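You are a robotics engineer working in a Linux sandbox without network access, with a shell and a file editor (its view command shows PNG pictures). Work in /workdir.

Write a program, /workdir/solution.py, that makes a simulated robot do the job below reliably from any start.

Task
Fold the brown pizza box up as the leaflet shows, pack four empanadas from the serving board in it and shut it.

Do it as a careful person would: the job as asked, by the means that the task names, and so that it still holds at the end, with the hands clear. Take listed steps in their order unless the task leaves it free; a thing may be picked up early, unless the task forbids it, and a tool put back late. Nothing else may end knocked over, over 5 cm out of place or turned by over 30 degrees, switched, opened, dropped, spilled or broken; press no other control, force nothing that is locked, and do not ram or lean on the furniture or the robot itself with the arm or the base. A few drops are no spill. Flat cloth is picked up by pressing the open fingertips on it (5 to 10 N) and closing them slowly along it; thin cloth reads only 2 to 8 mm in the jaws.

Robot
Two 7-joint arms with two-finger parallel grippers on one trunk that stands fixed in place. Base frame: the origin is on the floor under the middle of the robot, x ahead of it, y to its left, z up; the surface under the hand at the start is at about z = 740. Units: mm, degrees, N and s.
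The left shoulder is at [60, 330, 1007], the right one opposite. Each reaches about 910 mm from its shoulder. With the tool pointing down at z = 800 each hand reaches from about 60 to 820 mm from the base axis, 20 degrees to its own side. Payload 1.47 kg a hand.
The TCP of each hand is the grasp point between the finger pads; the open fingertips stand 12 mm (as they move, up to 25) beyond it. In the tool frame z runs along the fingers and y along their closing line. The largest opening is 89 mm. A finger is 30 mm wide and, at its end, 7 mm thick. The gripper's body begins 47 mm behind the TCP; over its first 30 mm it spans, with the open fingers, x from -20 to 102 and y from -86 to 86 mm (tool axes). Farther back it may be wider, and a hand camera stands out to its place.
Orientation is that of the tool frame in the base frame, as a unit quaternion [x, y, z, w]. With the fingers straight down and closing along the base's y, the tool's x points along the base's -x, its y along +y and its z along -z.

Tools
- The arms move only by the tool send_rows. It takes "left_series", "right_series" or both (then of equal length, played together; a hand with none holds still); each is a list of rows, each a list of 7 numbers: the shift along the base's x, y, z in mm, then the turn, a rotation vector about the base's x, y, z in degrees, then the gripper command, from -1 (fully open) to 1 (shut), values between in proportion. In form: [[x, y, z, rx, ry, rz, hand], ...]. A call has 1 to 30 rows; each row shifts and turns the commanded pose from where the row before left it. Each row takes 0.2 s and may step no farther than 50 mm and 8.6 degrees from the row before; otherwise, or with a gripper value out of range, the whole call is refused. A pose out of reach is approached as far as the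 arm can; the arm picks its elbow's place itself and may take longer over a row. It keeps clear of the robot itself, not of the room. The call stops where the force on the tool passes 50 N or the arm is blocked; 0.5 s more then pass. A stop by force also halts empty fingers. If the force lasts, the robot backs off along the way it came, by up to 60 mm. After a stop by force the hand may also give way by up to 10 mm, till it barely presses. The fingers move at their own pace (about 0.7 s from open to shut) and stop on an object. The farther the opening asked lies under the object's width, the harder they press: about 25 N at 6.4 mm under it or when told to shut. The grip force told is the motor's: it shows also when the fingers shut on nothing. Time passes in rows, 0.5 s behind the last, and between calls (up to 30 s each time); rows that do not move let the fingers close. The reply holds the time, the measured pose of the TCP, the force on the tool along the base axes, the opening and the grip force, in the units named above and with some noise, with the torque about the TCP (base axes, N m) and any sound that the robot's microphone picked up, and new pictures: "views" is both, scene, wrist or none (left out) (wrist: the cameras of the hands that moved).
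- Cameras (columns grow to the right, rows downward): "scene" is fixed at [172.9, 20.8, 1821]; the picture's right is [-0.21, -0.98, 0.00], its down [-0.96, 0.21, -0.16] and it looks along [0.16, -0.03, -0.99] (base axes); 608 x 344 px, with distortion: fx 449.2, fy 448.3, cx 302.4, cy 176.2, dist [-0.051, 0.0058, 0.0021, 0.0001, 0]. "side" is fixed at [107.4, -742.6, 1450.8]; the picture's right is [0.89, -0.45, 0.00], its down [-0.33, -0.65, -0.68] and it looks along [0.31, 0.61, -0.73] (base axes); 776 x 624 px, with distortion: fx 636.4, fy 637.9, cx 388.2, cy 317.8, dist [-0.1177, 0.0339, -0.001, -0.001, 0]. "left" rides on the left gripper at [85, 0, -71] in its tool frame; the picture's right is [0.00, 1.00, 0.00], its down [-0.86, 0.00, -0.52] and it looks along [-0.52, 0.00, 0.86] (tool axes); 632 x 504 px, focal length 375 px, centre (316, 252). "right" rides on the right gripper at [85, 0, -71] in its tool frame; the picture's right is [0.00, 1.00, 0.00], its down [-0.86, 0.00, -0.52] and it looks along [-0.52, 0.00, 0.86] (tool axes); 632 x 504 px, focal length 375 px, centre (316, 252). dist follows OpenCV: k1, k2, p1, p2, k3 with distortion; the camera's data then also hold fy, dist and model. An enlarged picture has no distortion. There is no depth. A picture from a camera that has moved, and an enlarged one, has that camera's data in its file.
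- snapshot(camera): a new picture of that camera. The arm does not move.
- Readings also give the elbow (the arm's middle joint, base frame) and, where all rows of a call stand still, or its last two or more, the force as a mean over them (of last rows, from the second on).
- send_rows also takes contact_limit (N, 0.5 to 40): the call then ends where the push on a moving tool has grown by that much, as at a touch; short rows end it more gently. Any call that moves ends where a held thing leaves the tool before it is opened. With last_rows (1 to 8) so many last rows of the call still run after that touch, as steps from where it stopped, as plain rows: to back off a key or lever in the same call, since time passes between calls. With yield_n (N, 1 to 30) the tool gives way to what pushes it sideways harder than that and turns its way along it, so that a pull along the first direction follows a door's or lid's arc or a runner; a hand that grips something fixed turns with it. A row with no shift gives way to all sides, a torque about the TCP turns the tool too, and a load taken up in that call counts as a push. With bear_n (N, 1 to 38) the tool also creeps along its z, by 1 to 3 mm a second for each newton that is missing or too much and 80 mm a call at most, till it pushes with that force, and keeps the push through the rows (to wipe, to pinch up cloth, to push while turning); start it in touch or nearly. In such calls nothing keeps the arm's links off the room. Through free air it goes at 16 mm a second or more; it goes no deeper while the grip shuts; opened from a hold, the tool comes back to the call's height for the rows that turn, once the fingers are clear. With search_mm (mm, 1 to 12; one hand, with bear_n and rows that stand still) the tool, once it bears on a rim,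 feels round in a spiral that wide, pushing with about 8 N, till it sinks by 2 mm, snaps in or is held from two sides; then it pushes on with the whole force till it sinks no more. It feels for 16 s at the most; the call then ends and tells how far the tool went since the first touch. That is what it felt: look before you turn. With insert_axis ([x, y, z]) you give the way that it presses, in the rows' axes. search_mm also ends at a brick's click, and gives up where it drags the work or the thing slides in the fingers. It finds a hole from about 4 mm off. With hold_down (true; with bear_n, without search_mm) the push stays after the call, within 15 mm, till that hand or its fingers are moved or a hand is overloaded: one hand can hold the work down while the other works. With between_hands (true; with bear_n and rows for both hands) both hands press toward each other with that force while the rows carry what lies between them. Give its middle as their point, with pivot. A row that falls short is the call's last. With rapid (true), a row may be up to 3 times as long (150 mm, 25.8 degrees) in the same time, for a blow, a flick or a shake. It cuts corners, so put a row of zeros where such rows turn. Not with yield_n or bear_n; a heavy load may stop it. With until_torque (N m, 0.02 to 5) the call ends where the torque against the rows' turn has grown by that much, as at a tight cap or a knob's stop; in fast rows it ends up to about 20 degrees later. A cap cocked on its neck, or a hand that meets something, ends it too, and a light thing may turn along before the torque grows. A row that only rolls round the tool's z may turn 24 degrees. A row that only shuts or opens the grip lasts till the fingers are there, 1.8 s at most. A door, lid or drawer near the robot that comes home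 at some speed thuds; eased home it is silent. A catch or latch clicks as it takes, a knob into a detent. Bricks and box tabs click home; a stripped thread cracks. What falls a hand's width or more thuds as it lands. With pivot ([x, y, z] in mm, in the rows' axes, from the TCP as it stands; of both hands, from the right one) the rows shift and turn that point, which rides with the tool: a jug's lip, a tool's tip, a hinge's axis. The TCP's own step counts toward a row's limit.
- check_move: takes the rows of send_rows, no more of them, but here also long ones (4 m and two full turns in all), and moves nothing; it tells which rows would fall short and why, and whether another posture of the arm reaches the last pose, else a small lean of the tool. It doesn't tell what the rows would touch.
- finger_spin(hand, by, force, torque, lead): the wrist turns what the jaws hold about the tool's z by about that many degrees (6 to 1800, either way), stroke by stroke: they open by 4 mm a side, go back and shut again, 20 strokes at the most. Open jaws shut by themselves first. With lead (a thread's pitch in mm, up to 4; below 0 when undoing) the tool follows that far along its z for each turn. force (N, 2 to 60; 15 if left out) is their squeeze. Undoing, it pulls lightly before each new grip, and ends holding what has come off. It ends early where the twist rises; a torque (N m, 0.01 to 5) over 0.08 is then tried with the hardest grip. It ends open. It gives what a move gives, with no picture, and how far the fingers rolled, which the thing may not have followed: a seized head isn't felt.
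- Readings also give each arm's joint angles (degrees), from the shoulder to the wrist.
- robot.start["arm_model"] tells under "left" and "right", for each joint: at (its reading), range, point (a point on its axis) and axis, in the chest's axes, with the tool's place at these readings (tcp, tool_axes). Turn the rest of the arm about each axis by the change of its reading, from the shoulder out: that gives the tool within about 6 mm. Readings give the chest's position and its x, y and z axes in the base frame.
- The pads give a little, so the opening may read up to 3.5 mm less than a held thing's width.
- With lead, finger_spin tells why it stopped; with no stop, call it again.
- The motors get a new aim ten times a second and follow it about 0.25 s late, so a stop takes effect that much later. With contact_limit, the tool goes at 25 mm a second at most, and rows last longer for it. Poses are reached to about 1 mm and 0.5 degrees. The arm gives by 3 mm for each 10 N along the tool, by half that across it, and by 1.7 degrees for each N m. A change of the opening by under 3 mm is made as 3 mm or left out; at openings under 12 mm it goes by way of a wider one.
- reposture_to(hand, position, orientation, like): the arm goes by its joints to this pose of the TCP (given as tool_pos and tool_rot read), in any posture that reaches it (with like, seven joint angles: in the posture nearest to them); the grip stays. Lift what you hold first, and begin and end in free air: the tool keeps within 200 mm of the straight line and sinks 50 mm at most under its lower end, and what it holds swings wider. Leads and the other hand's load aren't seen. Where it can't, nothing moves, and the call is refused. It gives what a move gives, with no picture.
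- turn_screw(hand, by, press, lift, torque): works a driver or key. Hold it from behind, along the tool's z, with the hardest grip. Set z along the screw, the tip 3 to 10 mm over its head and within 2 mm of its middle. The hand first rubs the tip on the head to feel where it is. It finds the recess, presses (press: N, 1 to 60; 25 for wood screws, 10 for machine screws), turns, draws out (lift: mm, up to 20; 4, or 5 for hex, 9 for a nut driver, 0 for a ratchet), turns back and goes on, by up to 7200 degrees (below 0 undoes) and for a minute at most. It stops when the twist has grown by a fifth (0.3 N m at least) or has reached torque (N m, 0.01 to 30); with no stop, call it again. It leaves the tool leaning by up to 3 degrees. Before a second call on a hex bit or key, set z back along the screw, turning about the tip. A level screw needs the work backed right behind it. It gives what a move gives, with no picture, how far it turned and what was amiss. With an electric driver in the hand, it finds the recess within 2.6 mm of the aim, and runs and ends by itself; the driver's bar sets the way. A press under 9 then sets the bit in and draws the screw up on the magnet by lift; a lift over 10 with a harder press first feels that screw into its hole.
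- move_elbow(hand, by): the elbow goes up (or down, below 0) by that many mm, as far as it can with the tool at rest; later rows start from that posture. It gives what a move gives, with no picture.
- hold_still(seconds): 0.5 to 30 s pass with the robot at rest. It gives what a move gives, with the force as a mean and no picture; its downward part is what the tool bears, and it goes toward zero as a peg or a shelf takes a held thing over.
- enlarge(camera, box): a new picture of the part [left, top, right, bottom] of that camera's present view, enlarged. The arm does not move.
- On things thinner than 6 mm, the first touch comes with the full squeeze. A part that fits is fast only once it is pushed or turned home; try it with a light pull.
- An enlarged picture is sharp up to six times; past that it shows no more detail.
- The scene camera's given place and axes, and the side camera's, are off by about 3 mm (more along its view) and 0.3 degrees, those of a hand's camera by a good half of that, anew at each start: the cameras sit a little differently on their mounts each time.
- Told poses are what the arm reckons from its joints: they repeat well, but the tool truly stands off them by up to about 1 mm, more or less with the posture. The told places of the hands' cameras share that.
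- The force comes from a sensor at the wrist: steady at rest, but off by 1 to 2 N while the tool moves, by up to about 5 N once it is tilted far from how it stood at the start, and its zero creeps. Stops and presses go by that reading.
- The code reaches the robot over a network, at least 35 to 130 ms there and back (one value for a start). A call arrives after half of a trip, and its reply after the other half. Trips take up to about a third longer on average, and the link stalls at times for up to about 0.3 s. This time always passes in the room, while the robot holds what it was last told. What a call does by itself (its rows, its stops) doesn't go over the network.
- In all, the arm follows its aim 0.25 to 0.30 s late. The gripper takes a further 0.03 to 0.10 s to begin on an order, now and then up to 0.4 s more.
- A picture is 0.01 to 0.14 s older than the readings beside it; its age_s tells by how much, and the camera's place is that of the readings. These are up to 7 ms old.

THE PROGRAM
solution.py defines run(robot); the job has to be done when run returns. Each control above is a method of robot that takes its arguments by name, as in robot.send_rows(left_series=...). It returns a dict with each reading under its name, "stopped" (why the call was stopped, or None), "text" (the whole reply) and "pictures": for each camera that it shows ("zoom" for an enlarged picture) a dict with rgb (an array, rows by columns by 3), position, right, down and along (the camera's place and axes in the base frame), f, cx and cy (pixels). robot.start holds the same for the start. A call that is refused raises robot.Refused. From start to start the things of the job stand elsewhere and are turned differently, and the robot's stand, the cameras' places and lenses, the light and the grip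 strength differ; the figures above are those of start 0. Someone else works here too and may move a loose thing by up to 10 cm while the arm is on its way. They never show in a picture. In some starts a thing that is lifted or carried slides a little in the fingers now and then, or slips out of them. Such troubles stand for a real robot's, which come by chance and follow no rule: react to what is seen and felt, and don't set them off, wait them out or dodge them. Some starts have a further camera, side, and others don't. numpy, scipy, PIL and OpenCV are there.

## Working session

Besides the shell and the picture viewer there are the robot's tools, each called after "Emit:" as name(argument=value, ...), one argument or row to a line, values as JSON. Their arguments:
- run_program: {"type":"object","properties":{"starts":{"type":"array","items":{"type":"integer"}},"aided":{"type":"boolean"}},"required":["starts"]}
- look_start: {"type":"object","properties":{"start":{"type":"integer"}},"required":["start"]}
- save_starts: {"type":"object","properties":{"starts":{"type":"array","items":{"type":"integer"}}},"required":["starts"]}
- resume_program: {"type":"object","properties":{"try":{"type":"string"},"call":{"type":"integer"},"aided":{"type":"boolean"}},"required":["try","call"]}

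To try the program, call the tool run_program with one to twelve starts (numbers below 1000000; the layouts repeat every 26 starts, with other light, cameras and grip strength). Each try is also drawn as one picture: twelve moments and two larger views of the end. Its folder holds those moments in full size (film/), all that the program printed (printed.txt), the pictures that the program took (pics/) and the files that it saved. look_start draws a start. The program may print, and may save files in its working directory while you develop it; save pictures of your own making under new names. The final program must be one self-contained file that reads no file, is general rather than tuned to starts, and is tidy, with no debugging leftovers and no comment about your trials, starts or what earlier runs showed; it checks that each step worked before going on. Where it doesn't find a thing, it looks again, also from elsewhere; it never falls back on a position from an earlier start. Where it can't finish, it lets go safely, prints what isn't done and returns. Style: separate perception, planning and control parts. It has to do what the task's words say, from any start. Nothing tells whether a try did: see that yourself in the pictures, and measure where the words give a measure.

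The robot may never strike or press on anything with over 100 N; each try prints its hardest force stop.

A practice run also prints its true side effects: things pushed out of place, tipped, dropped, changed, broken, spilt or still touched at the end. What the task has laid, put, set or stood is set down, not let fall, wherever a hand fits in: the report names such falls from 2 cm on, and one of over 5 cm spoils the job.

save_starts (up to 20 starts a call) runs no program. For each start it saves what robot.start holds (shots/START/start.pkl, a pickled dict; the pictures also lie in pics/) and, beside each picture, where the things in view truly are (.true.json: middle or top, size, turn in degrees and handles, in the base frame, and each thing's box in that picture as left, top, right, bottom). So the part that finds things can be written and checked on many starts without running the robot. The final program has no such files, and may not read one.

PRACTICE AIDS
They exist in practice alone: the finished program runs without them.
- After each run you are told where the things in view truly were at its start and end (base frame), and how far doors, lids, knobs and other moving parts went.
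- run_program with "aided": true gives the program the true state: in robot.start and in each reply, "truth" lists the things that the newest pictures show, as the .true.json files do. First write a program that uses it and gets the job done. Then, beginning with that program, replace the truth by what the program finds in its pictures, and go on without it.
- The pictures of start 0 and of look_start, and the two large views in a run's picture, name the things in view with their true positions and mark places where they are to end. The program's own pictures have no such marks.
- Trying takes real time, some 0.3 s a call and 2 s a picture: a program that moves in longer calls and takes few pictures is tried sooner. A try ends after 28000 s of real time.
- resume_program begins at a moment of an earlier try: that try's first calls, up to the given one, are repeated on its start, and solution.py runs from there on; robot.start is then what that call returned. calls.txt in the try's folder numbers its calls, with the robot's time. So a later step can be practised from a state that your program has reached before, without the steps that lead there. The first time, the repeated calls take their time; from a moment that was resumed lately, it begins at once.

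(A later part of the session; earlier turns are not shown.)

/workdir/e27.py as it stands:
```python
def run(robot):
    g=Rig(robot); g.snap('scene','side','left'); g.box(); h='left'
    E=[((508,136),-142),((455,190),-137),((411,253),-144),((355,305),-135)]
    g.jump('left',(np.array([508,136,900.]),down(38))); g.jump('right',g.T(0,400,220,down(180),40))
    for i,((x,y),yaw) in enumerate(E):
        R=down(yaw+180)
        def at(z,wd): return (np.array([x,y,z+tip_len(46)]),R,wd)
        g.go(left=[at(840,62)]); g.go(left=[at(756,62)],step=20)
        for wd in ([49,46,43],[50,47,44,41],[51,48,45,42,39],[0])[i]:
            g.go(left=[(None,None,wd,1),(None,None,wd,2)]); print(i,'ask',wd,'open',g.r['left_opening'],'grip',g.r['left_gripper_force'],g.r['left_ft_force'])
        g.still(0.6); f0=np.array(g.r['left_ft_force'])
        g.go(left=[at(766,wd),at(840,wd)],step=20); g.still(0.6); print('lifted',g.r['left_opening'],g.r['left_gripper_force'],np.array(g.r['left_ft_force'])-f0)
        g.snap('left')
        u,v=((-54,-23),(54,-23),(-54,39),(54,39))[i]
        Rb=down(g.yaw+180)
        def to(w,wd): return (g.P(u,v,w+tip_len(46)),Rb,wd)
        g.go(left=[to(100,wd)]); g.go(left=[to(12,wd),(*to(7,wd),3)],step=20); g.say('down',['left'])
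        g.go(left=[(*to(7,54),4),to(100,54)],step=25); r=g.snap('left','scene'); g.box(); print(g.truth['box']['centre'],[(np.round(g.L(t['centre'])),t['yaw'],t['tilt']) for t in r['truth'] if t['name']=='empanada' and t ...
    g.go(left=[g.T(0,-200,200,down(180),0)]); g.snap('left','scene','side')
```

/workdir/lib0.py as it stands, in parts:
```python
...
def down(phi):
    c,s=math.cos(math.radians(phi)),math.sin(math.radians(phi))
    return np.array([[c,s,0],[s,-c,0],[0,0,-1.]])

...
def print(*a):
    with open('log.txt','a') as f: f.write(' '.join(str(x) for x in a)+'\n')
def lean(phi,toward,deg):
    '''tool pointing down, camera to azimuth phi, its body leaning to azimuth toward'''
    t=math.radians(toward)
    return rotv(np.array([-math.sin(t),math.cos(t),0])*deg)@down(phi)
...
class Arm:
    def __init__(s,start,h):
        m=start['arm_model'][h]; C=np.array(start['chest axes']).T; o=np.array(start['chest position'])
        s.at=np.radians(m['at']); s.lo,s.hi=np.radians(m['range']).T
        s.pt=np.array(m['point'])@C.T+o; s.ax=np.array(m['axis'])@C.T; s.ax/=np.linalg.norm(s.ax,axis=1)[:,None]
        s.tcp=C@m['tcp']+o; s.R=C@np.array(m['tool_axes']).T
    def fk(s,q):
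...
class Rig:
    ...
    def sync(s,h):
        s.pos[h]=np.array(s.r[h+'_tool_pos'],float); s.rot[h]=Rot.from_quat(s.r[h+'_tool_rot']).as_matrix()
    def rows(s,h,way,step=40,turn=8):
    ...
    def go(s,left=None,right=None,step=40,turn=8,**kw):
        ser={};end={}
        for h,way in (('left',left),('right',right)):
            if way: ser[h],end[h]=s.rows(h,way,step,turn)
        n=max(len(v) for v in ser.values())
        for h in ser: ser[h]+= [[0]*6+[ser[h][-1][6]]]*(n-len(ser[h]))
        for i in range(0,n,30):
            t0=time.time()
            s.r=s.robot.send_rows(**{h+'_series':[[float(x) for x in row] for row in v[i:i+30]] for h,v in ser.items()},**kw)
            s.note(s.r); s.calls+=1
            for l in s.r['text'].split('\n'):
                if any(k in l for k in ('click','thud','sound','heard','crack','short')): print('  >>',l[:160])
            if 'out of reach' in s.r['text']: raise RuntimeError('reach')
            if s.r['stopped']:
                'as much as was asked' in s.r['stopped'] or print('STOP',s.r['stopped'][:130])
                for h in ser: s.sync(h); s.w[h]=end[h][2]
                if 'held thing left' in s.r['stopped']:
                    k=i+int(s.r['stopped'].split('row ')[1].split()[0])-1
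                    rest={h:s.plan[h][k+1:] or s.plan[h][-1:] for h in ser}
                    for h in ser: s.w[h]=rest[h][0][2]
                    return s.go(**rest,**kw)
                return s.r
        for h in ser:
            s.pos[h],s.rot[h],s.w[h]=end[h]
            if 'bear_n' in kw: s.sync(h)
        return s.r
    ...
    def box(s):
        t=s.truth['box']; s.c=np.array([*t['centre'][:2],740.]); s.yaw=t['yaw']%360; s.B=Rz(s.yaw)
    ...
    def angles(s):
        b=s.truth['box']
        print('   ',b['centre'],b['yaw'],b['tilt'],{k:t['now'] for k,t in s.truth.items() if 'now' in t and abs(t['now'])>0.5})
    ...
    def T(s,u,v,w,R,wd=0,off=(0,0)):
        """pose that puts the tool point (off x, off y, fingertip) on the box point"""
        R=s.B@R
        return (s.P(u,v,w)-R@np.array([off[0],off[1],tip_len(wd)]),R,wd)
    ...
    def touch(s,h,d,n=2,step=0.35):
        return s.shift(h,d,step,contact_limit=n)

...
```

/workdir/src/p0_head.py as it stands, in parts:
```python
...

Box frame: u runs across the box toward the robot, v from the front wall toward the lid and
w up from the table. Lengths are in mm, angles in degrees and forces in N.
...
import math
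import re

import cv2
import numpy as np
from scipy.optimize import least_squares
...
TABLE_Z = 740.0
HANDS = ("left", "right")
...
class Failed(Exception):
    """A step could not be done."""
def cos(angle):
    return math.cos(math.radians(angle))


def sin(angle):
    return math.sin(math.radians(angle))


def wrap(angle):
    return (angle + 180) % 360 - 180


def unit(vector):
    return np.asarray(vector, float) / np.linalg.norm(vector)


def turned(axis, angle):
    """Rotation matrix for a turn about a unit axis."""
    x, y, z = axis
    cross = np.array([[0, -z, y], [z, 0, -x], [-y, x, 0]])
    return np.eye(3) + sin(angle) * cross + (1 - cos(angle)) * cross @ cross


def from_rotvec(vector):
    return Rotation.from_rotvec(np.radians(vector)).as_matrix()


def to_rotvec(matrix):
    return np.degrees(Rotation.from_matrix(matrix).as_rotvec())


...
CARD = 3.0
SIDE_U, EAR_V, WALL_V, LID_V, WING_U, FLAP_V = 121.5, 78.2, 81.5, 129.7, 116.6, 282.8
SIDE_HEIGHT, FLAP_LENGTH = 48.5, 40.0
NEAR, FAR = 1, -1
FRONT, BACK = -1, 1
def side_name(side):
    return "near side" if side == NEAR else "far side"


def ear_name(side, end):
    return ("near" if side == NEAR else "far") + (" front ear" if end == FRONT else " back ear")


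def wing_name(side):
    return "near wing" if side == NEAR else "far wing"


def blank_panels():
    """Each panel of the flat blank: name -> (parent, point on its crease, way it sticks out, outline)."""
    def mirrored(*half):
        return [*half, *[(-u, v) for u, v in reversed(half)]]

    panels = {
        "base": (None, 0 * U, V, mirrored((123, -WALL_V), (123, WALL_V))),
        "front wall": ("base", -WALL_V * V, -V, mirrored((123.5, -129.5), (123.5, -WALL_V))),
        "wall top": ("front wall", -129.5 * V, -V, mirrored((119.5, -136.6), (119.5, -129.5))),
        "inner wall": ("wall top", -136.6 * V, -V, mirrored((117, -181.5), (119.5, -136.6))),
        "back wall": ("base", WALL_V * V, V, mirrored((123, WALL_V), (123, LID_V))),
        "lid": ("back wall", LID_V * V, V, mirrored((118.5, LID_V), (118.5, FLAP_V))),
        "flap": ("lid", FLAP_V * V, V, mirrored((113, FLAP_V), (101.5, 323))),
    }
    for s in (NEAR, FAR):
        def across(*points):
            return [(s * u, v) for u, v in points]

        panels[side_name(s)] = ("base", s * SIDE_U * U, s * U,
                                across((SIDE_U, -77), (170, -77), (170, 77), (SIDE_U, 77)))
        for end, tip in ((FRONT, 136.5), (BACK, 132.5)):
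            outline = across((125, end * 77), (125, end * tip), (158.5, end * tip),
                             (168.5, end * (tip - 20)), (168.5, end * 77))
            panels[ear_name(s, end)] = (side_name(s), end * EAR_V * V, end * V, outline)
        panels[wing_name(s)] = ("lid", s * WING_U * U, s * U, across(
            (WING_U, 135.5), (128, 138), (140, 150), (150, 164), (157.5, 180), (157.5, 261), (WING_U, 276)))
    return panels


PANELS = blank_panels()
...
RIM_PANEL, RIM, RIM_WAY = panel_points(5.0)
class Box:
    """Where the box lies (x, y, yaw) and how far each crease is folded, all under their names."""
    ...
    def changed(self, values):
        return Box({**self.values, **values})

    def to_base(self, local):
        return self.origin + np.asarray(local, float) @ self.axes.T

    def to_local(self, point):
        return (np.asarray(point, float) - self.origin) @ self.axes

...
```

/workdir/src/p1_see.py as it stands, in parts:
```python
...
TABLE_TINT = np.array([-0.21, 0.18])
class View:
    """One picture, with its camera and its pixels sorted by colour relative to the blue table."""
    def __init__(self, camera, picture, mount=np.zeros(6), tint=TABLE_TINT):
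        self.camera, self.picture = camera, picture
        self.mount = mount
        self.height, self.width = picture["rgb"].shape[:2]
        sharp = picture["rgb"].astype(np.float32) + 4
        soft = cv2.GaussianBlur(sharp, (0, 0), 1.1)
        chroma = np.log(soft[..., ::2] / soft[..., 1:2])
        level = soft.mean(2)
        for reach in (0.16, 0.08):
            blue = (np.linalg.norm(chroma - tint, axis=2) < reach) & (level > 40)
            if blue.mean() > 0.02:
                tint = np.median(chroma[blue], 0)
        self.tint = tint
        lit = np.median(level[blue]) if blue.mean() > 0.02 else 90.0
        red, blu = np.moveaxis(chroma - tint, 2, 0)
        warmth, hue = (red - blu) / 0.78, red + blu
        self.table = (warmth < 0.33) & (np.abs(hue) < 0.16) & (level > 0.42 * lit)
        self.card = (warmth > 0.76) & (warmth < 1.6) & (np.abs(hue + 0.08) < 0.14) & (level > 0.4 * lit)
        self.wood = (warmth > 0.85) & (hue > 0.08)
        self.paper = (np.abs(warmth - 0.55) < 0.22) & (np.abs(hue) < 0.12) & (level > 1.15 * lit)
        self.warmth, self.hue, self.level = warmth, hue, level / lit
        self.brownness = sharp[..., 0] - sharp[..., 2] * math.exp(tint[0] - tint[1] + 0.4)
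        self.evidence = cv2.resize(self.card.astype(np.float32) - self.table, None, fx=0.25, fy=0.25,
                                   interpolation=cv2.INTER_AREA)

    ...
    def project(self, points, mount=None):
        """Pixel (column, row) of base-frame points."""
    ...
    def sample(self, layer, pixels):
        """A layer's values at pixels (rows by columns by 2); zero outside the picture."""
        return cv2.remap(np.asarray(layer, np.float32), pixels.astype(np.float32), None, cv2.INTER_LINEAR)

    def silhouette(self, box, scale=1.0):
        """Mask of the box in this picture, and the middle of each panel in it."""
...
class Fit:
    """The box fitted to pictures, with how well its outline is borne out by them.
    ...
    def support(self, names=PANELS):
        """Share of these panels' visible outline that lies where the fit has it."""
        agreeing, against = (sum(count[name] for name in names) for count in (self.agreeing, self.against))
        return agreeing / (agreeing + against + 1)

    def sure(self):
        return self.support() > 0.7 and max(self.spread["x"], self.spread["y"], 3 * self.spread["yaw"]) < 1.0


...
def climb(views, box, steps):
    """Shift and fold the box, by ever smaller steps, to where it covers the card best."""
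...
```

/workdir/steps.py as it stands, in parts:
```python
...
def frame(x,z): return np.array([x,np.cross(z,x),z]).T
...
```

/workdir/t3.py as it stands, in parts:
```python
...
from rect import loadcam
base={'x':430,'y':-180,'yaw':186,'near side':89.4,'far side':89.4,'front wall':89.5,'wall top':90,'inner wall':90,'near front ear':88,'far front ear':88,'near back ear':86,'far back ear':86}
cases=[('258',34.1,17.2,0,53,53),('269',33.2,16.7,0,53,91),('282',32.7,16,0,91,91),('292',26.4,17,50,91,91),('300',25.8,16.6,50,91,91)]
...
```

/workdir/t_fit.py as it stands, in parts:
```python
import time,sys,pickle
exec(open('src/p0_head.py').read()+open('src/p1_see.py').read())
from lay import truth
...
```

View /workdir/my/m.png

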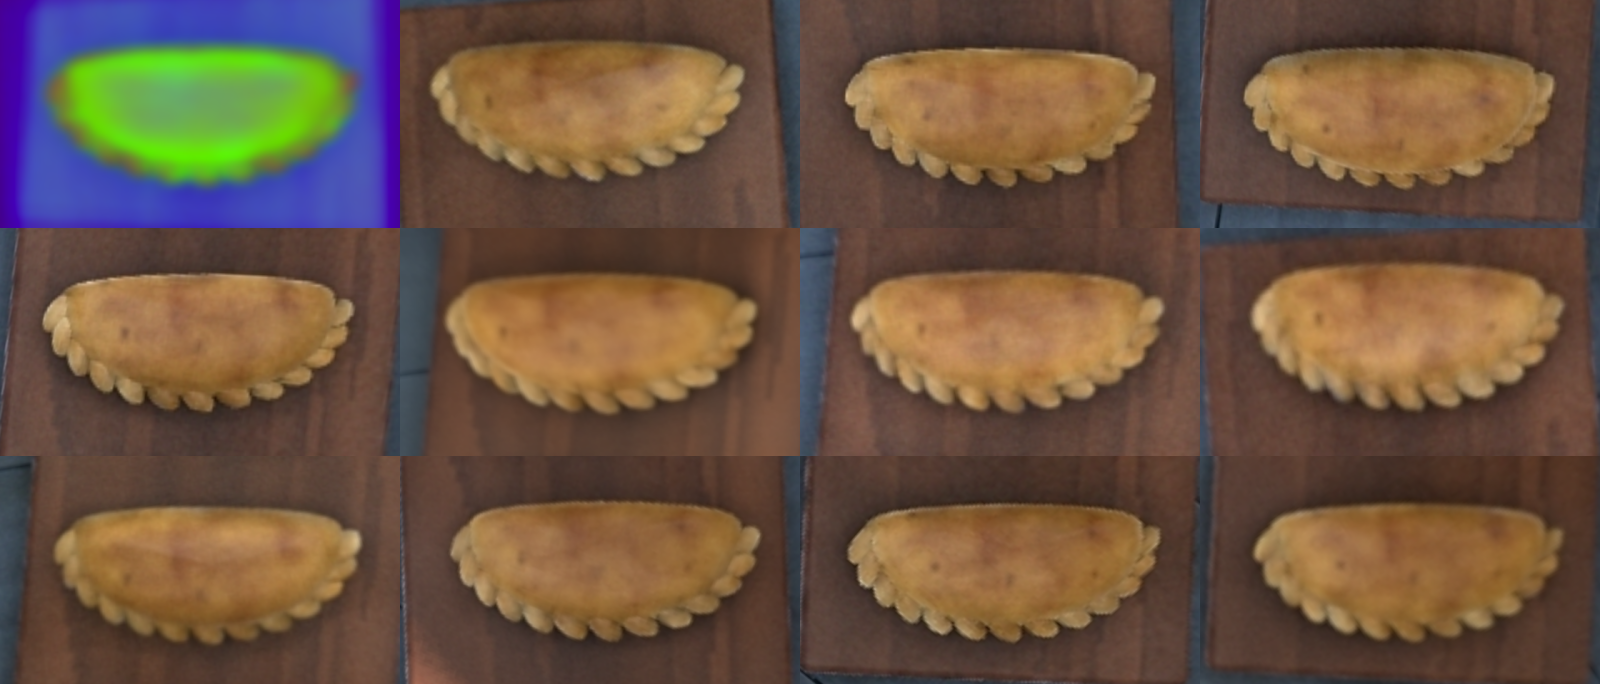

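```bash
cd /workdir && python3 - <<'E'
s=open('src/p1_see.py').read()
s=s.replace("lit = np.median(level[blue]) if","lit = np.percentile(level[blue], 35) if")
s=s.replace("        self.warmth, self.hue, self.level = warmth, hue, level / lit\n","        self.pastry = np.clip((warmth - 1.12) / 0.2, 0, 1) * np.clip((level / lit - 0.3) / 0.6, 0, 1) * (hue < 0.08)\n")
s=s.replace("(warmth < 1.6)","(warmth < 1.5)")
s=s.replace('''    def sure(self):
        return self.support() > 0.7 and max(self.spread["x"], self.spread["y"], 3 * self.spread["yaw"]) < 1.0
''','''    def contradicted(self):
        return self.support() < 0.7 and sum(self.against.values()) > 12

    def sure(self):
        return self.support() > 0.7 and max(self.spread["x"], self.spread["y"], 3 * self.spread["yaw"]) < 1.0
''')
s+='''POSE_STEPS = {"x": 30, "y": 30, "yaw": 10}


def track_box(views, guess, locked, unsure=()):
    """Fit the box starting from where it was. The creases in unsure may be far from their guesses."""
    spread = {"x": 4, "y": 4, "yaw": 1.5}
    spread.update({name: 3 for name in PANELS if abs(guess[name]) > 3 and name not in locked})
    spread.update(dict.fromkeys(unsure, 8))
    steps = dict.fromkeys(unsure, 30)
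    fit = Fit(views, guess, spread)
    fit = Fit(views, climb(views, fit.box, steps), spread) if unsure else fit
    if fit.support() < 0.85:
        wide = Fit(views, climb(views, climb(views, guess, POSE_STEPS), {**POSE_STEPS, **steps}), spread)
        if wide.sure() and wide.support() > fit.support() + 0.05:
            return wide
    return fit


def find_box(views, shape):
    """Fit a box that is folded like shape, wherever on the table it lies."""
    grid = table_grid(10)
    card = sum(view.sample(view.card, view.project(grid)) for view in views) > 0.5
    card = cv2.morphologyEx(card.astype(np.uint8), cv2.MORPH_OPEN, np.ones((5, 5), np.uint8))
    if not card.any():
        return Fit(views, shape, POSE_STEPS)
    middle = grid[largest_patch(card)].mean(0)
    local_middle = shape.to_local(shape.place(RIM_PANEL, RIM).mean(0))
    fits = []
    for yaw in range(0, 360, 30):
        x, y, _ = middle - turned(W, yaw) @ local_middle
        guess = climb(views, shape.changed({"x": x, "y": y, "yaw": yaw}), POSE_STEPS)
        fits.append(Fit(views, guess, {"x": 10, "y": 10, "yaw": 4}))
    return max(fits, key=lambda fit: sum(fit.agreeing.values()))


GRID_X, GRID_Y = (160, 920), (-760, 640)


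def table_grid(cell, z=TABLE_Z, xs=GRID_X, ys=GRID_Y):
    x, y = np.meshgrid(np.arange(*xs, cell), np.arange(*ys, cell), indexing="ij")
    return np.stack([x, y, np.full(x.shape, z)], -1)


def largest_patch(mask):
    count, labels, stats, _ = cv2.connectedComponentsWithStats(mask.astype(np.uint8))
    return labels == 1 + np.argmax(stats[1:, cv2.CC_STAT_AREA]) if count > 1 else mask.astype(bool)


class Room:
    """What stands round the box: the table's edges, the serving board and the sloping leaflet."""

    CELL = 4
    BOARD_HEIGHT, LEAFLET_SLOPE, LEAFLET_HEIGHT = 42, 55, 270

    def __init__(self, views, box):
        grid = table_grid(self.CELL)
        pixels = [view.project(grid) for view in views]

        def seen(layer):
            mask = sum(view.sample(layer(view), p) for view, p in zip(views, pixels)) > 0.5
            return cv2.morphologyEx(mask.astype(np.uint8), cv2.MORPH_OPEN, np.ones((4, 4), np.uint8)) > 0

        def distance(mask):
            return cv2.distanceTransform((~mask).astype(np.uint8), cv2.DIST_L2, 5) * self.CELL

        table, own = seen(lambda v: v.table), seen(lambda v: v.silhouette(box)[0])
        table &= largest_patch(distance(table | own) <= 2 * self.CELL)
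        top = np.zeros(table.shape, np.uint8)
        cv2.fillConvexPoly(top, cv2.convexHull(np.argwhere(table)[:, ::-1].astype(np.int32)), 1)
        top = top > 0
        self.inset = distance(~np.pad(top, 1))[1:-1, 1:-1] - distance(top)
        leaflet = largest_patch(seen(lambda v: v.paper) & top)
        self.foot = self.leaflet_foot(grid[leaflet][:, :2]) if leaflet.sum() * self.CELL ** 2 > 5000 else None
        things = seen(lambda v: v.wood | (v.pastry > 0.5)) & (self.inset > 12) & ~own & (distance(leaflet) > 20)
        self.board = grid[largest_patch(things)].mean(0) if things.any() else None
        self.gap = distance(things) - self.CELL

    @staticmethod
    def leaflet_foot(points):
        """The leaflet's front edge: its direction away from the robot, its offset, and where it ends."""
        def hugging(angle):
            depth = points @ [cos(angle), sin(angle)]
            return (depth < np.percentile(depth, 0.5) + 15).sum()

        angle = max(range(-40, 41), key=hugging)
        back, across = np.array([cos(angle), sin(angle)]), np.array([-sin(angle), cos(angle)])
        offset = np.percentile(points @ back, 0.5) - 3
        ends = np.percentile(points[points @ back < offset + 120] @ across, [0, 100])
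        return back, offset, across, ends

    def read(self, layer, points):
        cells = np.round((points[..., :2] - [GRID_X[0], GRID_Y[0]]) / self.CELL).astype(int)
        inside = np.clip(cells, 0, np.array(layer.shape) - 1)
        return layer[inside[..., 0], inside[..., 1]]

    def leaflet_clearance(self, points):
        if self.foot is None:
            return np.full(points.shape[:-1], 1000.0)
        back, offset, across, ends = self.foot
        height = points[..., 2] - TABLE_Z
        slope = (offset - points[..., :2] @ back) * sin(self.LEAFLET_SLOPE) + height * cos(self.LEAFLET_SLOPE)
        beside = np.abs(points[..., :2] @ across - ends.mean()) - np.ptp(ends) / 2 - 15
        return np.maximum.reduce([slope, beside, height - self.LEAFLET_HEIGHT])

    def clearance(self, points):
        """How far base-frame points are from the board, what lies on it, and the leaflet."""
        low = np.maximum(self.read(self.gap, points), points[..., 2] - TABLE_Z - self.BOARD_HEIGHT)
        return np.minimum(low, self.leaflet_clearance(points))


EMPANADA = np.array([(0, -24), (35, -22), (48, -19), (53, -10), (48, 3), (38, 13), (22, 20),
                     (0, 24), (-22, 20), (-38, 13), (-48, 3), (-53, -10), (-48, -19), (-35, -22)], float)


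class Empanada(NamedTuple):
    """Its middle on the surface that bears it, the direction of its length, and how well it matched."""
    foot: np.ndarray
    yaw: float
    score: float


def empanada_template(yaw, cell):
    """Weights that average an empanada's area and subtract the average of a band round it."""
    half = int(64 / cell)
    fine = np.zeros((4 * (2 * half + 1),) * 2, np.uint8)
    outline = (EMPANADA @ turned(W, yaw)[:2, :2].T / cell + half + 0.5) * 4 - 0.5
    cv2.fillConvexPoly(fine, np.round(outline[:, ::-1] * 16).astype(np.int32), 1, shift=4)
    band = (cv2.distanceTransform(1 - fine, cv2.DIST_L2, 5) < 4 * 8 / cell) & (fine == 0)
    inner, outer = (cv2.resize(m.astype(np.float32), None, fx=0.25, fy=0.25, interpolation=cv2.INTER_AREA)
                    for m in (fine, band))
    return inner / inner.sum() - outer / outer.sum()


def find_empanadas(view, z, cell=3.0, xs=GRID_X, ys=GRID_Y):
    """The empanadas in a picture, best first, taking them to lie on a surface at height z."""
    grid = table_grid(cell, z + 9, xs, ys)
    pastry = view.sample(view.pastry, view.project(grid))
    yaws = np.arange(0, 360, 6)
    scores = np.array([cv2.filter2D(pastry, -1, empanada_template(yaw, cell), borderType=cv2.BORDER_CONSTANT)
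                       for yaw in yaws])
    best = scores.max(0)
    found = []
    while best.max() > 0.42:
        i, j = np.unravel_index(np.argmax(best), best.shape)
        k = np.argmax(scores[:, i, j])
        before, peak, after = scores[[k - 1, k, (k + 1) % len(yaws)], i, j]
        yaw = yaws[k] + 3 * (after - before) / max(2 * peak - before - after, 1e-6)
        found.append(Empanada(grid[i, j] - 9 * W, float(yaw), float(peak)))
        local = (grid - grid[i, j]) @ turned(W, yaw)
        best[np.hypot(local[..., 0] / 85, local[..., 1] / 34) < 1] = 0
    return found


class Eyes:
    """Takes pictures, and keeps what has been learnt about each camera."""

    def __init__(self, robot):
        self.robot = robot
        self.mounts, self.tints = {}, {}

    def look(self, camera):
        picture = self.robot.snapshot(camera=camera)["pictures"][camera]
        view = View(camera, picture, self.mounts.get(camera, np.zeros(6)), self.tints.get(camera, TABLE_TINT))
        self.tints[camera] = view.tint
        return view


'''
open('src/p1_see.py','w').write(s)
s=open('src/p0_head.py').read()
s=s.replace("import re\n","import re\nfrom functools import partial\nfrom typing import NamedTuple\n")
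open('src/p0_head.py','w').write(s)
E
cat > src/p2_plan.py <<'E'
# ----------------------------------------------------------------------------------------------
# Planning
# ----------------------------------------------------------------------------------------------

OPEN = 88.9
FINGER_HALF = 15.0


class Pose(NamedTuple):
    """A hand's TCP, orientation and opening, and the least number of rows to get there."""
    position: np.ndarray
    rotation: np.ndarray
    opening: float = 0.0
    rows: int = 1

    def slow(self, rows):
        return self._replace(rows=rows)

    def opened(self, opening):
        return self._replace(opening=opening)

    def moved(self, shift):
        return self._replace(position=self.position + shift, rows=1)

    def on(self, box):
        """This box-frame pose in the base frame."""
        return self._replace(position=box.to_base(self.position), rotation=box.axes @ self.rotation)


def tip_length(opening):
    """How far the fingertips stand beyond the TCP; the fingers swing on 55 mm links."""
    return math.sqrt(55 ** 2 - (opening / 2 - 9) ** 2) - 29.9


def tool_axes(x, z):
    return np.array([x, np.cross(z, x), z]).T


def heading(azimuth):
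    return np.array([cos(azimuth), sin(azimuth), 0.0])


def tool_down(azimuth, lean=0.0):
    """Fingers down with the camera toward azimuth, and the hand leaning that way by lean."""
    return turned(heading(azimuth + 90), lean) @ tool_axes(heading(azimuth), -W)


def tips_at(point, rotation, opening=0.0, lead=0.0):
    """Pose with the fingertips at point; with lead, their edge that faces away from the camera."""
    return Pose(np.asarray(point, float) - rotation @ [-lead, 0, tip_length(opening)], rotation, opening)


def presser(u, v, azimuth, lean=0.0, opening=OPEN, w=CARD):
    """Pose in which the fingertips just touch the card."""
    return tips_at((u, v, w + 14 * abs(sin(lean))), tool_down(azimuth, lean), opening)


def side_holder(side):
    return presser(-side * 62, -15, 180 if side == NEAR else 0)


BACK_EAR_HOLDER = presser(0, -60, 270, 12)
FRONT_HOLDER = presser(0, 68, 90, 15)
LID_HOLDER = presser(0, -22, 270, 12)


def side_pusher(side, out, w):
    """Shut fingers with their narrow side out mm outside a side wall's crease."""
    return tips_at((side * (SIDE_U + out), 10, w), tool_down(0 if side == NEAR else 180, -2), lead=FINGER_HALF)


def ear_pusher(side, end, angle, radius=46, w=8):
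    azimuth = 90 if end == BACK else 30 if side == NEAR else 150
    point = side * (SIDE_U - radius * sin(angle)), end * (EAR_V + radius * cos(angle)), w
    return tips_at(point, tool_down(azimuth))


def front_pusher(out, w):
    return tips_at((0, -WALL_V - out, w), tool_down(270, -2), lead=FINGER_HALF)


def front_jaws(inner, w, outer=None):
    """Jaws across the front wall, with their pads at these distances outside its crease."""
    outer = inner if outer is None else outer
    return tips_at((15, -WALL_V - (inner + outer) / 2, w), tool_down(180), outer - inner)


def lid_pusher(out, w):
    return tips_at((0, LID_V + out, w), tool_down(90, -2), lead=FINGER_HALF)


def slope(angle):
    return np.array([0, cos(angle), sin(angle)])


def lid_frame(wall, lid):
    """The lid's crease, the direction along the lid, and the direction out of its inner face."""
    crease = WALL_V * V + CARD / 2 * W + (LID_V - WALL_V) * slope(wall)
    return crease, slope(wall + lid), slope(wall + lid + 90)


def flap_crease(wall, lid):
    crease, along, _ = lid_frame(wall, lid)
    return crease + (FLAP_V - LID_V) * along


def flap_jaws(wall, lid, flap, depth, opening=0.0, elevation=None):
    """Jaws reaching depth mm over the end of the lid's flap, in line with it unless told otherwise."""
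    way = slope(wall + lid + flap)
    rotation = tool_axes(-U, -way if elevation is None else -slope(elevation))
    return tips_at(flap_crease(wall, lid) + (FLAP_LENGTH - depth) * way, rotation, opening)


def wing_jaws(wall, lid, side, angle, along_lid, opening=0.0):
    """Jaws on a wing that is folded by angle, coming along the lid from its free end."""
    crease, along, inward = lid_frame(wall, lid)
    way = side * cos(angle) * U + sin(angle) * inward
    return tips_at(crease + side * WING_U * U + along_lid * along + 30 * way, tool_axes(way, -along), opening)


def wing_squeezer(wall, lid, side, out, along_lid=112, rear=-8, front=24):
    """Jaws astride the lid's edge, out mm outside a wing's crease, with their pads behind and before it."""
    crease, along, inward = lid_frame(wall, lid)
    rotation = tool_axes(cos(14) * side * U - sin(14) * along, -cos(14) * along - sin(14) * side * U)
    point = crease + side * (WING_U + out) * U + along_lid * along + (rear + front) / 2 * inward
    return tips_at(point, rotation, front - rear)


SLOTS = ((-54, -23), (54, -23), (-54, 39), (54, 39))


def lid_closer(wall, lid, radius, sink=0.0, lean=15):
    """A fingertip behind the lid: at the flap's crease while the lid is low, then radius mm up the lid."""
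    crease, along, inward = lid_frame(wall, lid)
    if wall + lid < 75:
        point = flap_crease(wall, lid) - CARD / 2 * inward - 25 * slope(75)
    else:
        point = crease + radius * along + (sink - CARD / 2) * inward
    return tips_at(point + 25 * U, tool_down(90, lean), lead=FINGER_HALF)


def flap_guide(v, w):
    return tips_at((-25, v, w), tool_down(270, 12), lead=FINGER_HALF)


def lookout(hand, x):
    """Base-frame pose from which a hand's camera overlooks its half of the table."""
    if hand == "left":
        return Pose(np.array([x, 170, 1185.0]), tool_down(90, -18), OPEN)
    return Pose(np.array([x, -330, 1185.0]), tool_down(270, -15), OPEN)


CALIBRATION_POSES = {
    "right": [tips_at((u, v, w), tool_down(azimuth), OPEN)
              for u, v, w, azimuth in ((0, 255, 170, 90), (-105, 110, 200, 180), (0, -110, 170, 270))],
    "left": [tips_at((u, v, w), tool_down(azimuth), OPEN)
             for u, v, w, azimuth in ((0, -120, 170, 270), (-95, -80, 200, 180), (0, -50, 190, 90))],
}


def side_station(side):
    return [("left", side_holder(side)), *(("right", side_pusher(side, *p)) for p in ((57, 0), (55, 130), (-55, 11)))]


def ear_station(hand, end):
    return [(hand, ear_pusher(side, end, *p)) for side in (NEAR, FAR) for p in ((-78, 58), (-78, 58, 110), (0,), (140,))]


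def lid_station():
    wall, lid = 32, 17
    poses = [flap_jaws(0, 14, 0, -40, 30, 35), flap_jaws(92, 10, -14, 22), flap_jaws(20, 2, 104, 24)]
    for side in (NEAR, FAR):
        poses += [wing_jaws(wall, lid, side, 0, 121, 40), wing_jaws(wall, lid, side, 105, 121),
                  wing_squeezer(wall, lid, side, 55, 195), wing_squeezer(wall, lid, side, 48)]
    return [("left", LID_HOLDER), *(("right", pose) for pose in poses)]


STATIONS = {
    "far side": side_station(FAR),
    "near side": side_station(NEAR),
    "back ears": [("left", BACK_EAR_HOLDER), *ear_station("right", BACK)],
    "front": [("right", FRONT_HOLDER), *ear_station("left", FRONT), ("left", front_pusher(107, 0))],
    "lid": [("right", lid_pusher(200, 0)), *lid_station()],
    "packing": [("left", tips_at((u, v, w), tool_down(180), 54)) for u, v in SLOTS for w in (7, 100)],
    "closing": [("right", lid_closer(26, 17, 0)), ("right", lid_closer(91, 76, 70)), ("left", flap_guide(-150, 130))],
}


def hand_points(pose):
    """Points that outline the fingers, the gripper's body, the camera and the wrist."""
    finger, body = pose.opening / 2 + 7, 62 + 0.27 * pose.opening
    points = [(x, s * y, z) for s in (-1, 1) for x, y, z in (
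        (-FINGER_HALF, finger, tip_length(pose.opening)), (FINGER_HALF, finger, tip_length(pose.opening)),
        (0, body, -50), (104, 25, -55), (-65, 20, -100), (0, 55, -247))]
    return pose.position + np.array(points) @ pose.rotation.T


class Arm:
    """An arm's kinematics, from the model that the robot gives."""

    def __init__(self, start, hand):
        model, chest = start["arm_model"][hand], np.array(start["chest axes"]).T
        self.at = np.array(model["at"], float)
        self.low, self.high = np.array(model["range"], float).T
        self.points = np.array(model["point"]) @ chest.T + start["chest position"]
        self.axes = np.array([unit(chest @ axis) for axis in model["axis"]])
        self.tcp = chest @ model["tcp"] + start["chest position"]
        self.tool = chest @ np.array(model["tool_axes"]).T
        self.shoulder = self.points[1]

    def forward(self, joints):
        """The TCP, the tool's axes and the Jacobian at these joint angles."""
        rot, shift, points, axes = np.eye(3), np.zeros(3), [], []
        for point, axis, angle in zip(self.points, self.axes, joints - self.at):
            points.append(rot @ point + shift)
            axes.append(rot @ axis)
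            turn = turned(axis, angle)
            rot, shift = rot @ turn, shift + rot @ (point - turn @ point)
        tcp = rot @ self.tcp + shift
        return tcp, rot @ self.tool, np.vstack([np.cross(axes, tcp - points).T, np.transpose(axes)])

    def inverse(self, pose):
        """Joint angles with the elbow straight up that reach a pose, or None."""
        way = pose.position - 200 * pose.rotation[:, 2] - self.shoulder
        joints = np.array([math.degrees(math.atan2(way[1], way[0])) * self.axes[0, 2], 17, 0, 109, 0, 52, 0])
        camera = self.forward(joints)[1].T @ pose.rotation[:, 0]
        joints[6] = math.degrees(math.atan2(camera[1], camera[0])) * np.sign(self.axes[6] @ self.tool[:, 2])
        free, weight = [0, 1, 3, 4, 5, 6], np.array([1 / 300] * 3 + [1] * 3)
        for _ in range(60):
            tcp, rotation, jacobian = self.forward(joints)
            error = weight * np.r_[pose.position - tcp, np.radians(to_rotvec(pose.rotation @ rotation.T))]
            if np.abs(error).max() < 2e-3:
                joints[6] = wrap(joints[6])
                return joints
            jacobian = weight[:, None] * jacobian[:, free]
            step = np.degrees(jacobian.T @ np.linalg.solve(jacobian @ jacobian.T + 1e-3 * np.eye(6), error))
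            joints[free] += step * min(1, 28 / np.abs(step).max())
        return None

    def reach_margin(self, tcp, tool_z):
        """How far the wrist is inside the shell that it can reach, for arrays of poses."""
        way = tcp - 247 * tool_z - self.shoulder
        length = np.linalg.norm(way, axis=-1)
        across = np.sqrt(np.maximum(0, 1 - ((way * tool_z).sum(-1) / length) ** 2))
        stretch = length - 76 * across
        return np.minimum(622 - stretch, stretch - 150)


class Placer:
    """Chooses where the box should lie, so that both hands reach it and touch nothing else."""

    YAW, YAW_RANGE, ENOUGH = 188, 16, 12

    def __init__(self, arms, room):
        self.arms, self.room = arms, room

    @staticmethod
    def spread_out(places, points, shift=1):
        """Box-frame points (or, without shift, directions) at each of the places (x, y, yaw)."""
        c, s = (f(np.radians(places[:, 2:])) for f in (np.cos, np.sin))
        u, v, w = np.atleast_2d(points).T
        return np.stack([shift * places[:, :1] + c * u - s * v, shift * places[:, 1:2] + s * u + c * v,
                         shift * TABLE_Z + w + 0 * c], -1)

    def robot_clearance(self, points):
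        return np.minimum.reduce([np.linalg.norm(points[..., :2] - arm.shoulder[:2], axis=-1) - 85
                                  for arm in self.arms.values()])

    def reach(self, places, poses):
        return np.minimum.reduce([self.arms[hand].reach_margin(
            self.spread_out(places, pose.position), self.spread_out(places, pose.rotation[:, 2], 0))[:, 0]
            for hand, pose in poses])

    def margin(self, places, poses):
        """The least room, in mm, that these hand poses leave with the box at each place."""
        points = self.spread_out(places, np.concatenate([hand_points(pose) for _, pose in poses]))
        corners = self.spread_out(places, [(u, v, 0) for u in (-SIDE_U, SIDE_U) for v in (-WALL_V, WALL_V)])
        return np.minimum.reduce([
            self.reach(places, poses), self.room.clearance(points).min(1) - 12,
            self.robot_clearance(points).min(1) - 30, self.room.read(self.room.inset, corners).min(1),
            3 * (self.YAW_RANGE - np.abs(wrap(places[:, 2] - self.YAW)))])

    def box_clearance(self, places, box):
        points = self.spread_out(places, box.to_local(box.place(RIM_PANEL, RIM)[::6]))
        return np.minimum(self.room.clearance(points), self.robot_clearance(points)).min(1)

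    def choose(self, box, station, movers):
        """A better place for the work at this station, or None if the box may stay where it is."""
        here = np.array([[box["x"], box["y"], self.YAW + wrap(box["yaw"] - self.YAW)]])
        now = self.margin(here, STATIONS[station])[0]
        if now >= 0:
            return None
        places = np.mgrid[290:620:10, -330:40:10, 172:205:4].reshape(3, -1).T.astype(float)
        places = places[self.reach(places, movers) > -5]
        margin = self.margin(places, STATIONS[station])
        places, margin = places[margin > now + 5], margin[margin > now + 5]
        score = np.minimum(margin, self.ENOUGH) - 0.01 * np.linalg.norm((places - here) * [1, 1, 3], axis=1)
        names = list(STATIONS)
        for rank, later in enumerate(names[names.index(station) + 1:]):
            score += 0.25 * 0.6 ** rank * np.clip(self.margin(places, STATIONS[later]), -30, self.ENOUGH)
        tight = self.box_clearance(here, box)[0]
        for share in np.linspace(1, 0.125, 8):
            free = self.box_clearance(here + share * (places - here), box) >= min(12, tight - 2 + 14 * share)
            places, score = places[free], score[free]
        if not len(places):
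            return None
        return box.changed(dict(zip(("x", "y", "yaw"), places[np.argmax(score)])))


def outward(arm, point):
    """Azimuth from an arm's shoulder to a point; a camera turned that way has the wrist mid-range."""
    return math.degrees(math.atan2(point[1] - arm.shoulder[1], point[0] - arm.shoulder[0]))


def grasp_azimuth(arm, room, empanada):
    """Which way the camera should face to take an empanada across its width."""
    middle = outward(arm, empanada.foot)

    def merit(azimuth):
        points = hand_points(tips_at(empanada.foot, tool_down(azimuth), 62))
        twist = abs(azimuth - middle)
        return min(room.leaflet_clearance(points).min(), 20) - 0.02 * twist - 3 * max(0, twist - 150)

    return max((middle + wrap(empanada.yaw + flip - middle) for flip in (0, 180)), key=merit)


E
cat > src/p3_ctrl.py <<'E'
# ----------------------------------------------------------------------------------------------
# Control
# ----------------------------------------------------------------------------------------------

class Rig:
    """Moves the hands through base-frame poses and keeps track of what they were last told."""

    ROWS_PER_CALL = 30
    GIVE, SIDEWAYS_GIVE = 0.5, 0.17

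    def __init__(self, robot):
        self.robot, self.reply = robot, robot.start
        self.arms = {hand: Arm(robot.start, hand) for hand in HANDS}
        self.told = {hand: self.measured(hand) for hand in HANDS}
        self.zero = {hand: np.zeros(3) for hand in HANDS}
        self.holding = {}
        self.clicks = 0

    def measured(self, hand):
        return Pose(np.array(self.reply[hand + "_tool_pos"], float),
                    Rotation.from_quat(self.reply[hand + "_tool_rot"]).as_matrix(), self.opening(hand))

    def opening(self, hand):
        return float(self.reply[hand + "_opening"])

    def grip_force(self, hand):
        return float(self.reply[hand + "_gripper_force"])

    def force(self, hand):
        return np.array(self.reply[hand + "_ft_force"], float) - self.zero[hand]

    def tare(self, hand):
        self.zero[hand] = np.array(self.reply[hand + "_ft_force"], float)

    def tip_height(self, hand):
        pose = self.measured(hand)
        return pose.position[2] + pose.rotation[2, 2] * tip_length(pose.opening) - TABLE_Z

    def sync(self, hand):
        self.told[hand] = self.measured(hand).opened(self.told[hand].opening)

    @staticmethod
    def interpolate(start, way, step):
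        """One pose for each row that it takes to follow the way."""
        poses = []
        for goal in way:
            shift, turn = goal.position - start.position, to_rotvec(goal.rotation @ start.rotation.T)
            count = max(goal.rows, math.ceil(np.linalg.norm(shift) / step), math.ceil(np.linalg.norm(turn) / 8))
            poses += [Pose(start.position + share * shift, from_rotvec(share * turn) @ start.rotation,
                           start.opening + share * (goal.opening - start.opening))
                      for share in np.arange(1, count + 1) / count]
            start = goal
        return poses

    @staticmethod
    def row(start, goal):
        return [*map(float, goal.position - start.position), *map(float, to_rotvec(goal.rotation @ start.rotation.T)),
                float(np.clip(1 - 2 * goal.opening / OPEN, -1, 1))]

    def move(self, step=40, carrying=False, **ways):
        """Lead hands (left=, right=) through lists of poses; further arguments go to send_rows.

        Returns True if a contact_limit ended the move. Raises Failed if anything else stops it.
        """
        plans = {hand: self.interpolate(self.told[hand], ways.pop(hand), step) for hand in HANDS if hand in ways}
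        while any(plans.values()):
            count = min(self.ROWS_PER_CALL, max(map(len, plans.values())))
            batch = {hand: (plan + [(plan or [self.told[hand]])[-1]] * count)[:count] for hand, plan in plans.items()}
            self.reply = self.robot.send_rows(**ways, **{
                hand + "_series": list(map(self.row, [self.told[hand]] + poses, poses))
                for hand, poses in batch.items()})
            self.clicks += sum(heard.count("click") for heard in re.findall("heard:.*", self.reply["text"]))
            stop = self.reply["stopped"] or ("out of reach" if "out of reach" in self.reply["text"] else None)
            if not stop:
                self.told.update({hand: poses[-1] for hand, poses in batch.items()})
                plans = {hand: plan[count:] for hand, plan in plans.items()}
                continue
            row = re.search(r"row (\d+)", stop)
            done = min(int(row.group(1)), count) if row else count
            for hand, poses in batch.items():
                self.told[hand] = self.measured(hand).opened(poses[done - 1].opening)
            if "contact_limit" in ways and "as much as was asked" in stop:
                return True
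            if carrying or "held thing left" not in stop:
                raise Failed("a move was cut short: " + stop)
            plans = {hand: self.interpolate(self.told[hand], plan[done:] or batch[hand][-1:], 1.2 * step)
                     for hand, plan in plans.items()}
        return False

    def travel(self, hand, pose):
        """Go through free air by the joints, which also brings the elbow back up."""
        joints = self.arms[hand].inverse(pose)
        if joints is None:
            raise Failed(f"the {hand} hand can't reach {np.round(pose.position)}")
        if abs(pose.opening - self.told[hand].opening) > 1:
            self.move(**{hand: [self.told[hand].opened(pose.opening).slow(1)]})
        try:
            self.reply = self.robot.reposture_to(
                hand=hand, position=pose.position.tolist(), like=joints.tolist(),
                orientation=Rotation.from_matrix(pose.rotation).as_quat().tolist())
        except self.robot.Refused as refusal:
            raise Failed(f"the {hand} arm has no way there: {refusal}")
        self.sync(hand)
        if self.reply["stopped"]:
            raise Failed("a move was cut short: " + self.reply["stopped"])
        self.tare(hand)

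    def pressed(self, hand, pose, force):
        """What to command so that a hand, which gives under load, presses straight down at pose."""
        inward = unit((self.arms[hand].shoulder - pose.position) * [1, 1, 0])
        return pose.moved(force * (self.SIDEWAYS_GIVE * inward - self.GIVE * W))

    def hold(self, hand, pose, force):
        """Press down at pose, from just above it, and keep pressing while the other hand works."""
        self.holding[hand] = pose
        self.move(**{hand: [pose.moved(-W).slow(4), self.pressed(hand, pose, force).slow(5)]})
        self.move(**{hand: [self.told[hand].slow(5)]}, bear_n=float(force), hold_down=True)
        if self.force(hand)[2] < 0.6 * force:
            raise Failed(f"the {hand} hand finds nothing to press on")

    def release(self, hand):
        pose = self.holding.pop(hand, None)
        if pose:
            self.move(**{hand: [pose.moved(2 * W).slow(3), pose.moved(130 * W)]})
            self.sync(hand)


E
cat > src/p4_job.py <<'E'
class Step(NamedTuple):
    """A step of the job: where it is done, how, which creases it moves, and what it must achieve."""
    name: str
    station: str
    act: object
    creases: tuple
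    done: object


class Job:
    """The steps of the job, each checked and, if need be, repeated."""

    TRIES = 4
    HOLD_FORCE, SLIDE_FORCE = 30, 9
    LOCKED_FRONT = {"front wall": 89.5, "wall top": 90, "inner wall": 90, "near side": 89.4, "far side": 89.4,
                    "near front ear": 88, "far front ear": 88}

    def __init__(self, robot):
        self.rig, self.eyes = Rig(robot), Eyes(robot)
        self.box = self.room = self.holder = None
        self.locked = ()
        self.views = []

    def steps(self):
        def folded(name, station, act, creases, least, also=()):
            return Step(name, station, act, (*creases, *also), lambda: all(self.box[c] > least for c in creases))

        def ears(end):
            return [ear_name(side, end) for side in (NEAR, FAR)]

        return [
            *(folded(f"folding the {side_name(side)} up", side_name(side), partial(self.fold_side, side),
                     [side_name(side)], 72, [ear_name(side, FRONT), ear_name(side, BACK)]) for side in (FAR, NEAR)),
            folded("folding the back ears in", "back ears", partial(self.fold_ears, BACK), ears(BACK), 60),
            folded("folding the front ears in", "front", partial(self.fold_ears, FRONT), ears(FRONT), 60),
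            Step("folding and locking the front wall", "front", self.fold_front, (), lambda: bool(self.locked)),
            folded("raising the back wall", "lid", self.raise_back_wall, ["back wall"], 18, ["lid"]),
            *(folded(f"folding the lid's {wing_name(side)}", "lid", partial(self.fold_wing, side),
                     [wing_name(side)], 82) for side in (FAR, NEAR)),
            folded("folding the lid's flap", "lid", self.fold_flap, ["flap"], 35, ["back wall", "lid"]),
            Step("packing four empanadas", "packing", self.pack, (), lambda: len(self.sort_empanadas()[0]) == 4),
            Step("shutting the box", "closing", self.shut, ("lid",), lambda: self.box["lid"] > 82),
        ]

    def run(self):
        steps = self.steps()
        while steps and self.carry_out(steps[0]):
            steps.pop(0)
        self.let_go()
        print("Not done: " + "; ".join(step.name for step in steps) if steps else "The box is packed and shut.")

    def carry_out(self, step):
        fresh = self.room is not None
        for _ in range(self.TRIES):
            try:
                if not fresh:
                    self.survey(step.creases)
                    if step.done():
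                        return True
                self.place(step.station)
                step.act()
                self.survey(step.creases)
                if step.done():
                    return True
                raise Failed("the pictures don't show it done")
            except Failed as trouble:
                print(f"Trouble with {step.name}: {trouble}")
                self.let_go()
                fresh = False
        return False

    def let_go(self):
        """Free both hands and draw them back from the box."""
        rig = self.rig
        for hand in sorted(HANDS, key=lambda hand: hand in rig.holding):
            try:
                rig.release(hand)
                if rig.tip_height(hand) < 230:
                    rig.sync(hand)
                    pose = rig.told[hand].opened(min(OPEN, rig.opening(hand) + 14))
                    back = pose.moved(-70 * pose.rotation[:, 2])
                    rig.move(**{hand: [pose.slow(3), back, back.moved(70 * W)]}, step=20)
            except Failed as trouble:
                print(f"Trouble drawing the {hand} hand back: {trouble}")
        self.holder = None

    # Looking

    def survey(self, unsure=()):
        """Overlook the table with each free hand, and find the box and what stands round it."""
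        hands = [hand for hand in HANDS if hand not in self.rig.holding]
        x = float(np.clip(self.box["x"] + 20, 400, 500)) if self.box else 470.0
        for shift in (0, -70, 50):
            for hand in hands:
                self.rig.travel(hand, lookout(hand, x + shift))
            self.views = [self.eyes.look(hand) for hand in hands]
            fit = self.box and track_box(self.views, self.box, self.locked, unsure)
            if not (fit and fit.sure()):
                extra = [self.eyes.look("scene")] if shift else []
                found = find_box(self.views + extra, self.box or Box({"x": x, "y": 0, "yaw": 180})).box
                fit = track_box(self.views, found, self.locked, unsure)
            if fit.sure():
                self.box = fit.box
                if len(hands) == len(HANDS):
                    self.room = Room(self.views, self.box)
                return
        raise Failed("the box can't be made out")

    def look(self, hand, unsure=()):
        """Measure the box again from where a hand stands, just before it touches."""
        view = self.eyes.look(hand)
        fit = track_box([view], self.box, self.locked, unsure)
        if fit.contradicted():
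            raise Failed("the box isn't as expected")
        moved = np.linalg.norm(fit.box.origin - self.box.origin) + 2 * abs(wrap(fit.box["yaw"] - self.box["yaw"]))
        self.box = fit.box
        if moved > 25:
            raise Failed("the box has moved")
        return view

    def calibrate(self):
        """Learn how the hand cameras sit on their mounts by looking at the blank from all round."""
        views = list(self.views)
        for hand, poses in CALIBRATION_POSES.items():
            home = self.rig.told[hand]
            for pose in poses:
                self.travel(hand, pose)
                views.append(self.look(hand))
            self.rig.travel(hand, home)
        fit = Fit(views, self.box, {"x": 5, "y": 5, "yaw": 2}, calibrate=True)
        if fit.support() < 0.85:
            raise Failed("the pictures of the blank disagree")
        self.box, self.eyes.mounts = fit.box, fit.mounts

    def expect(self, angles):
        self.box = self.box.changed(angles)

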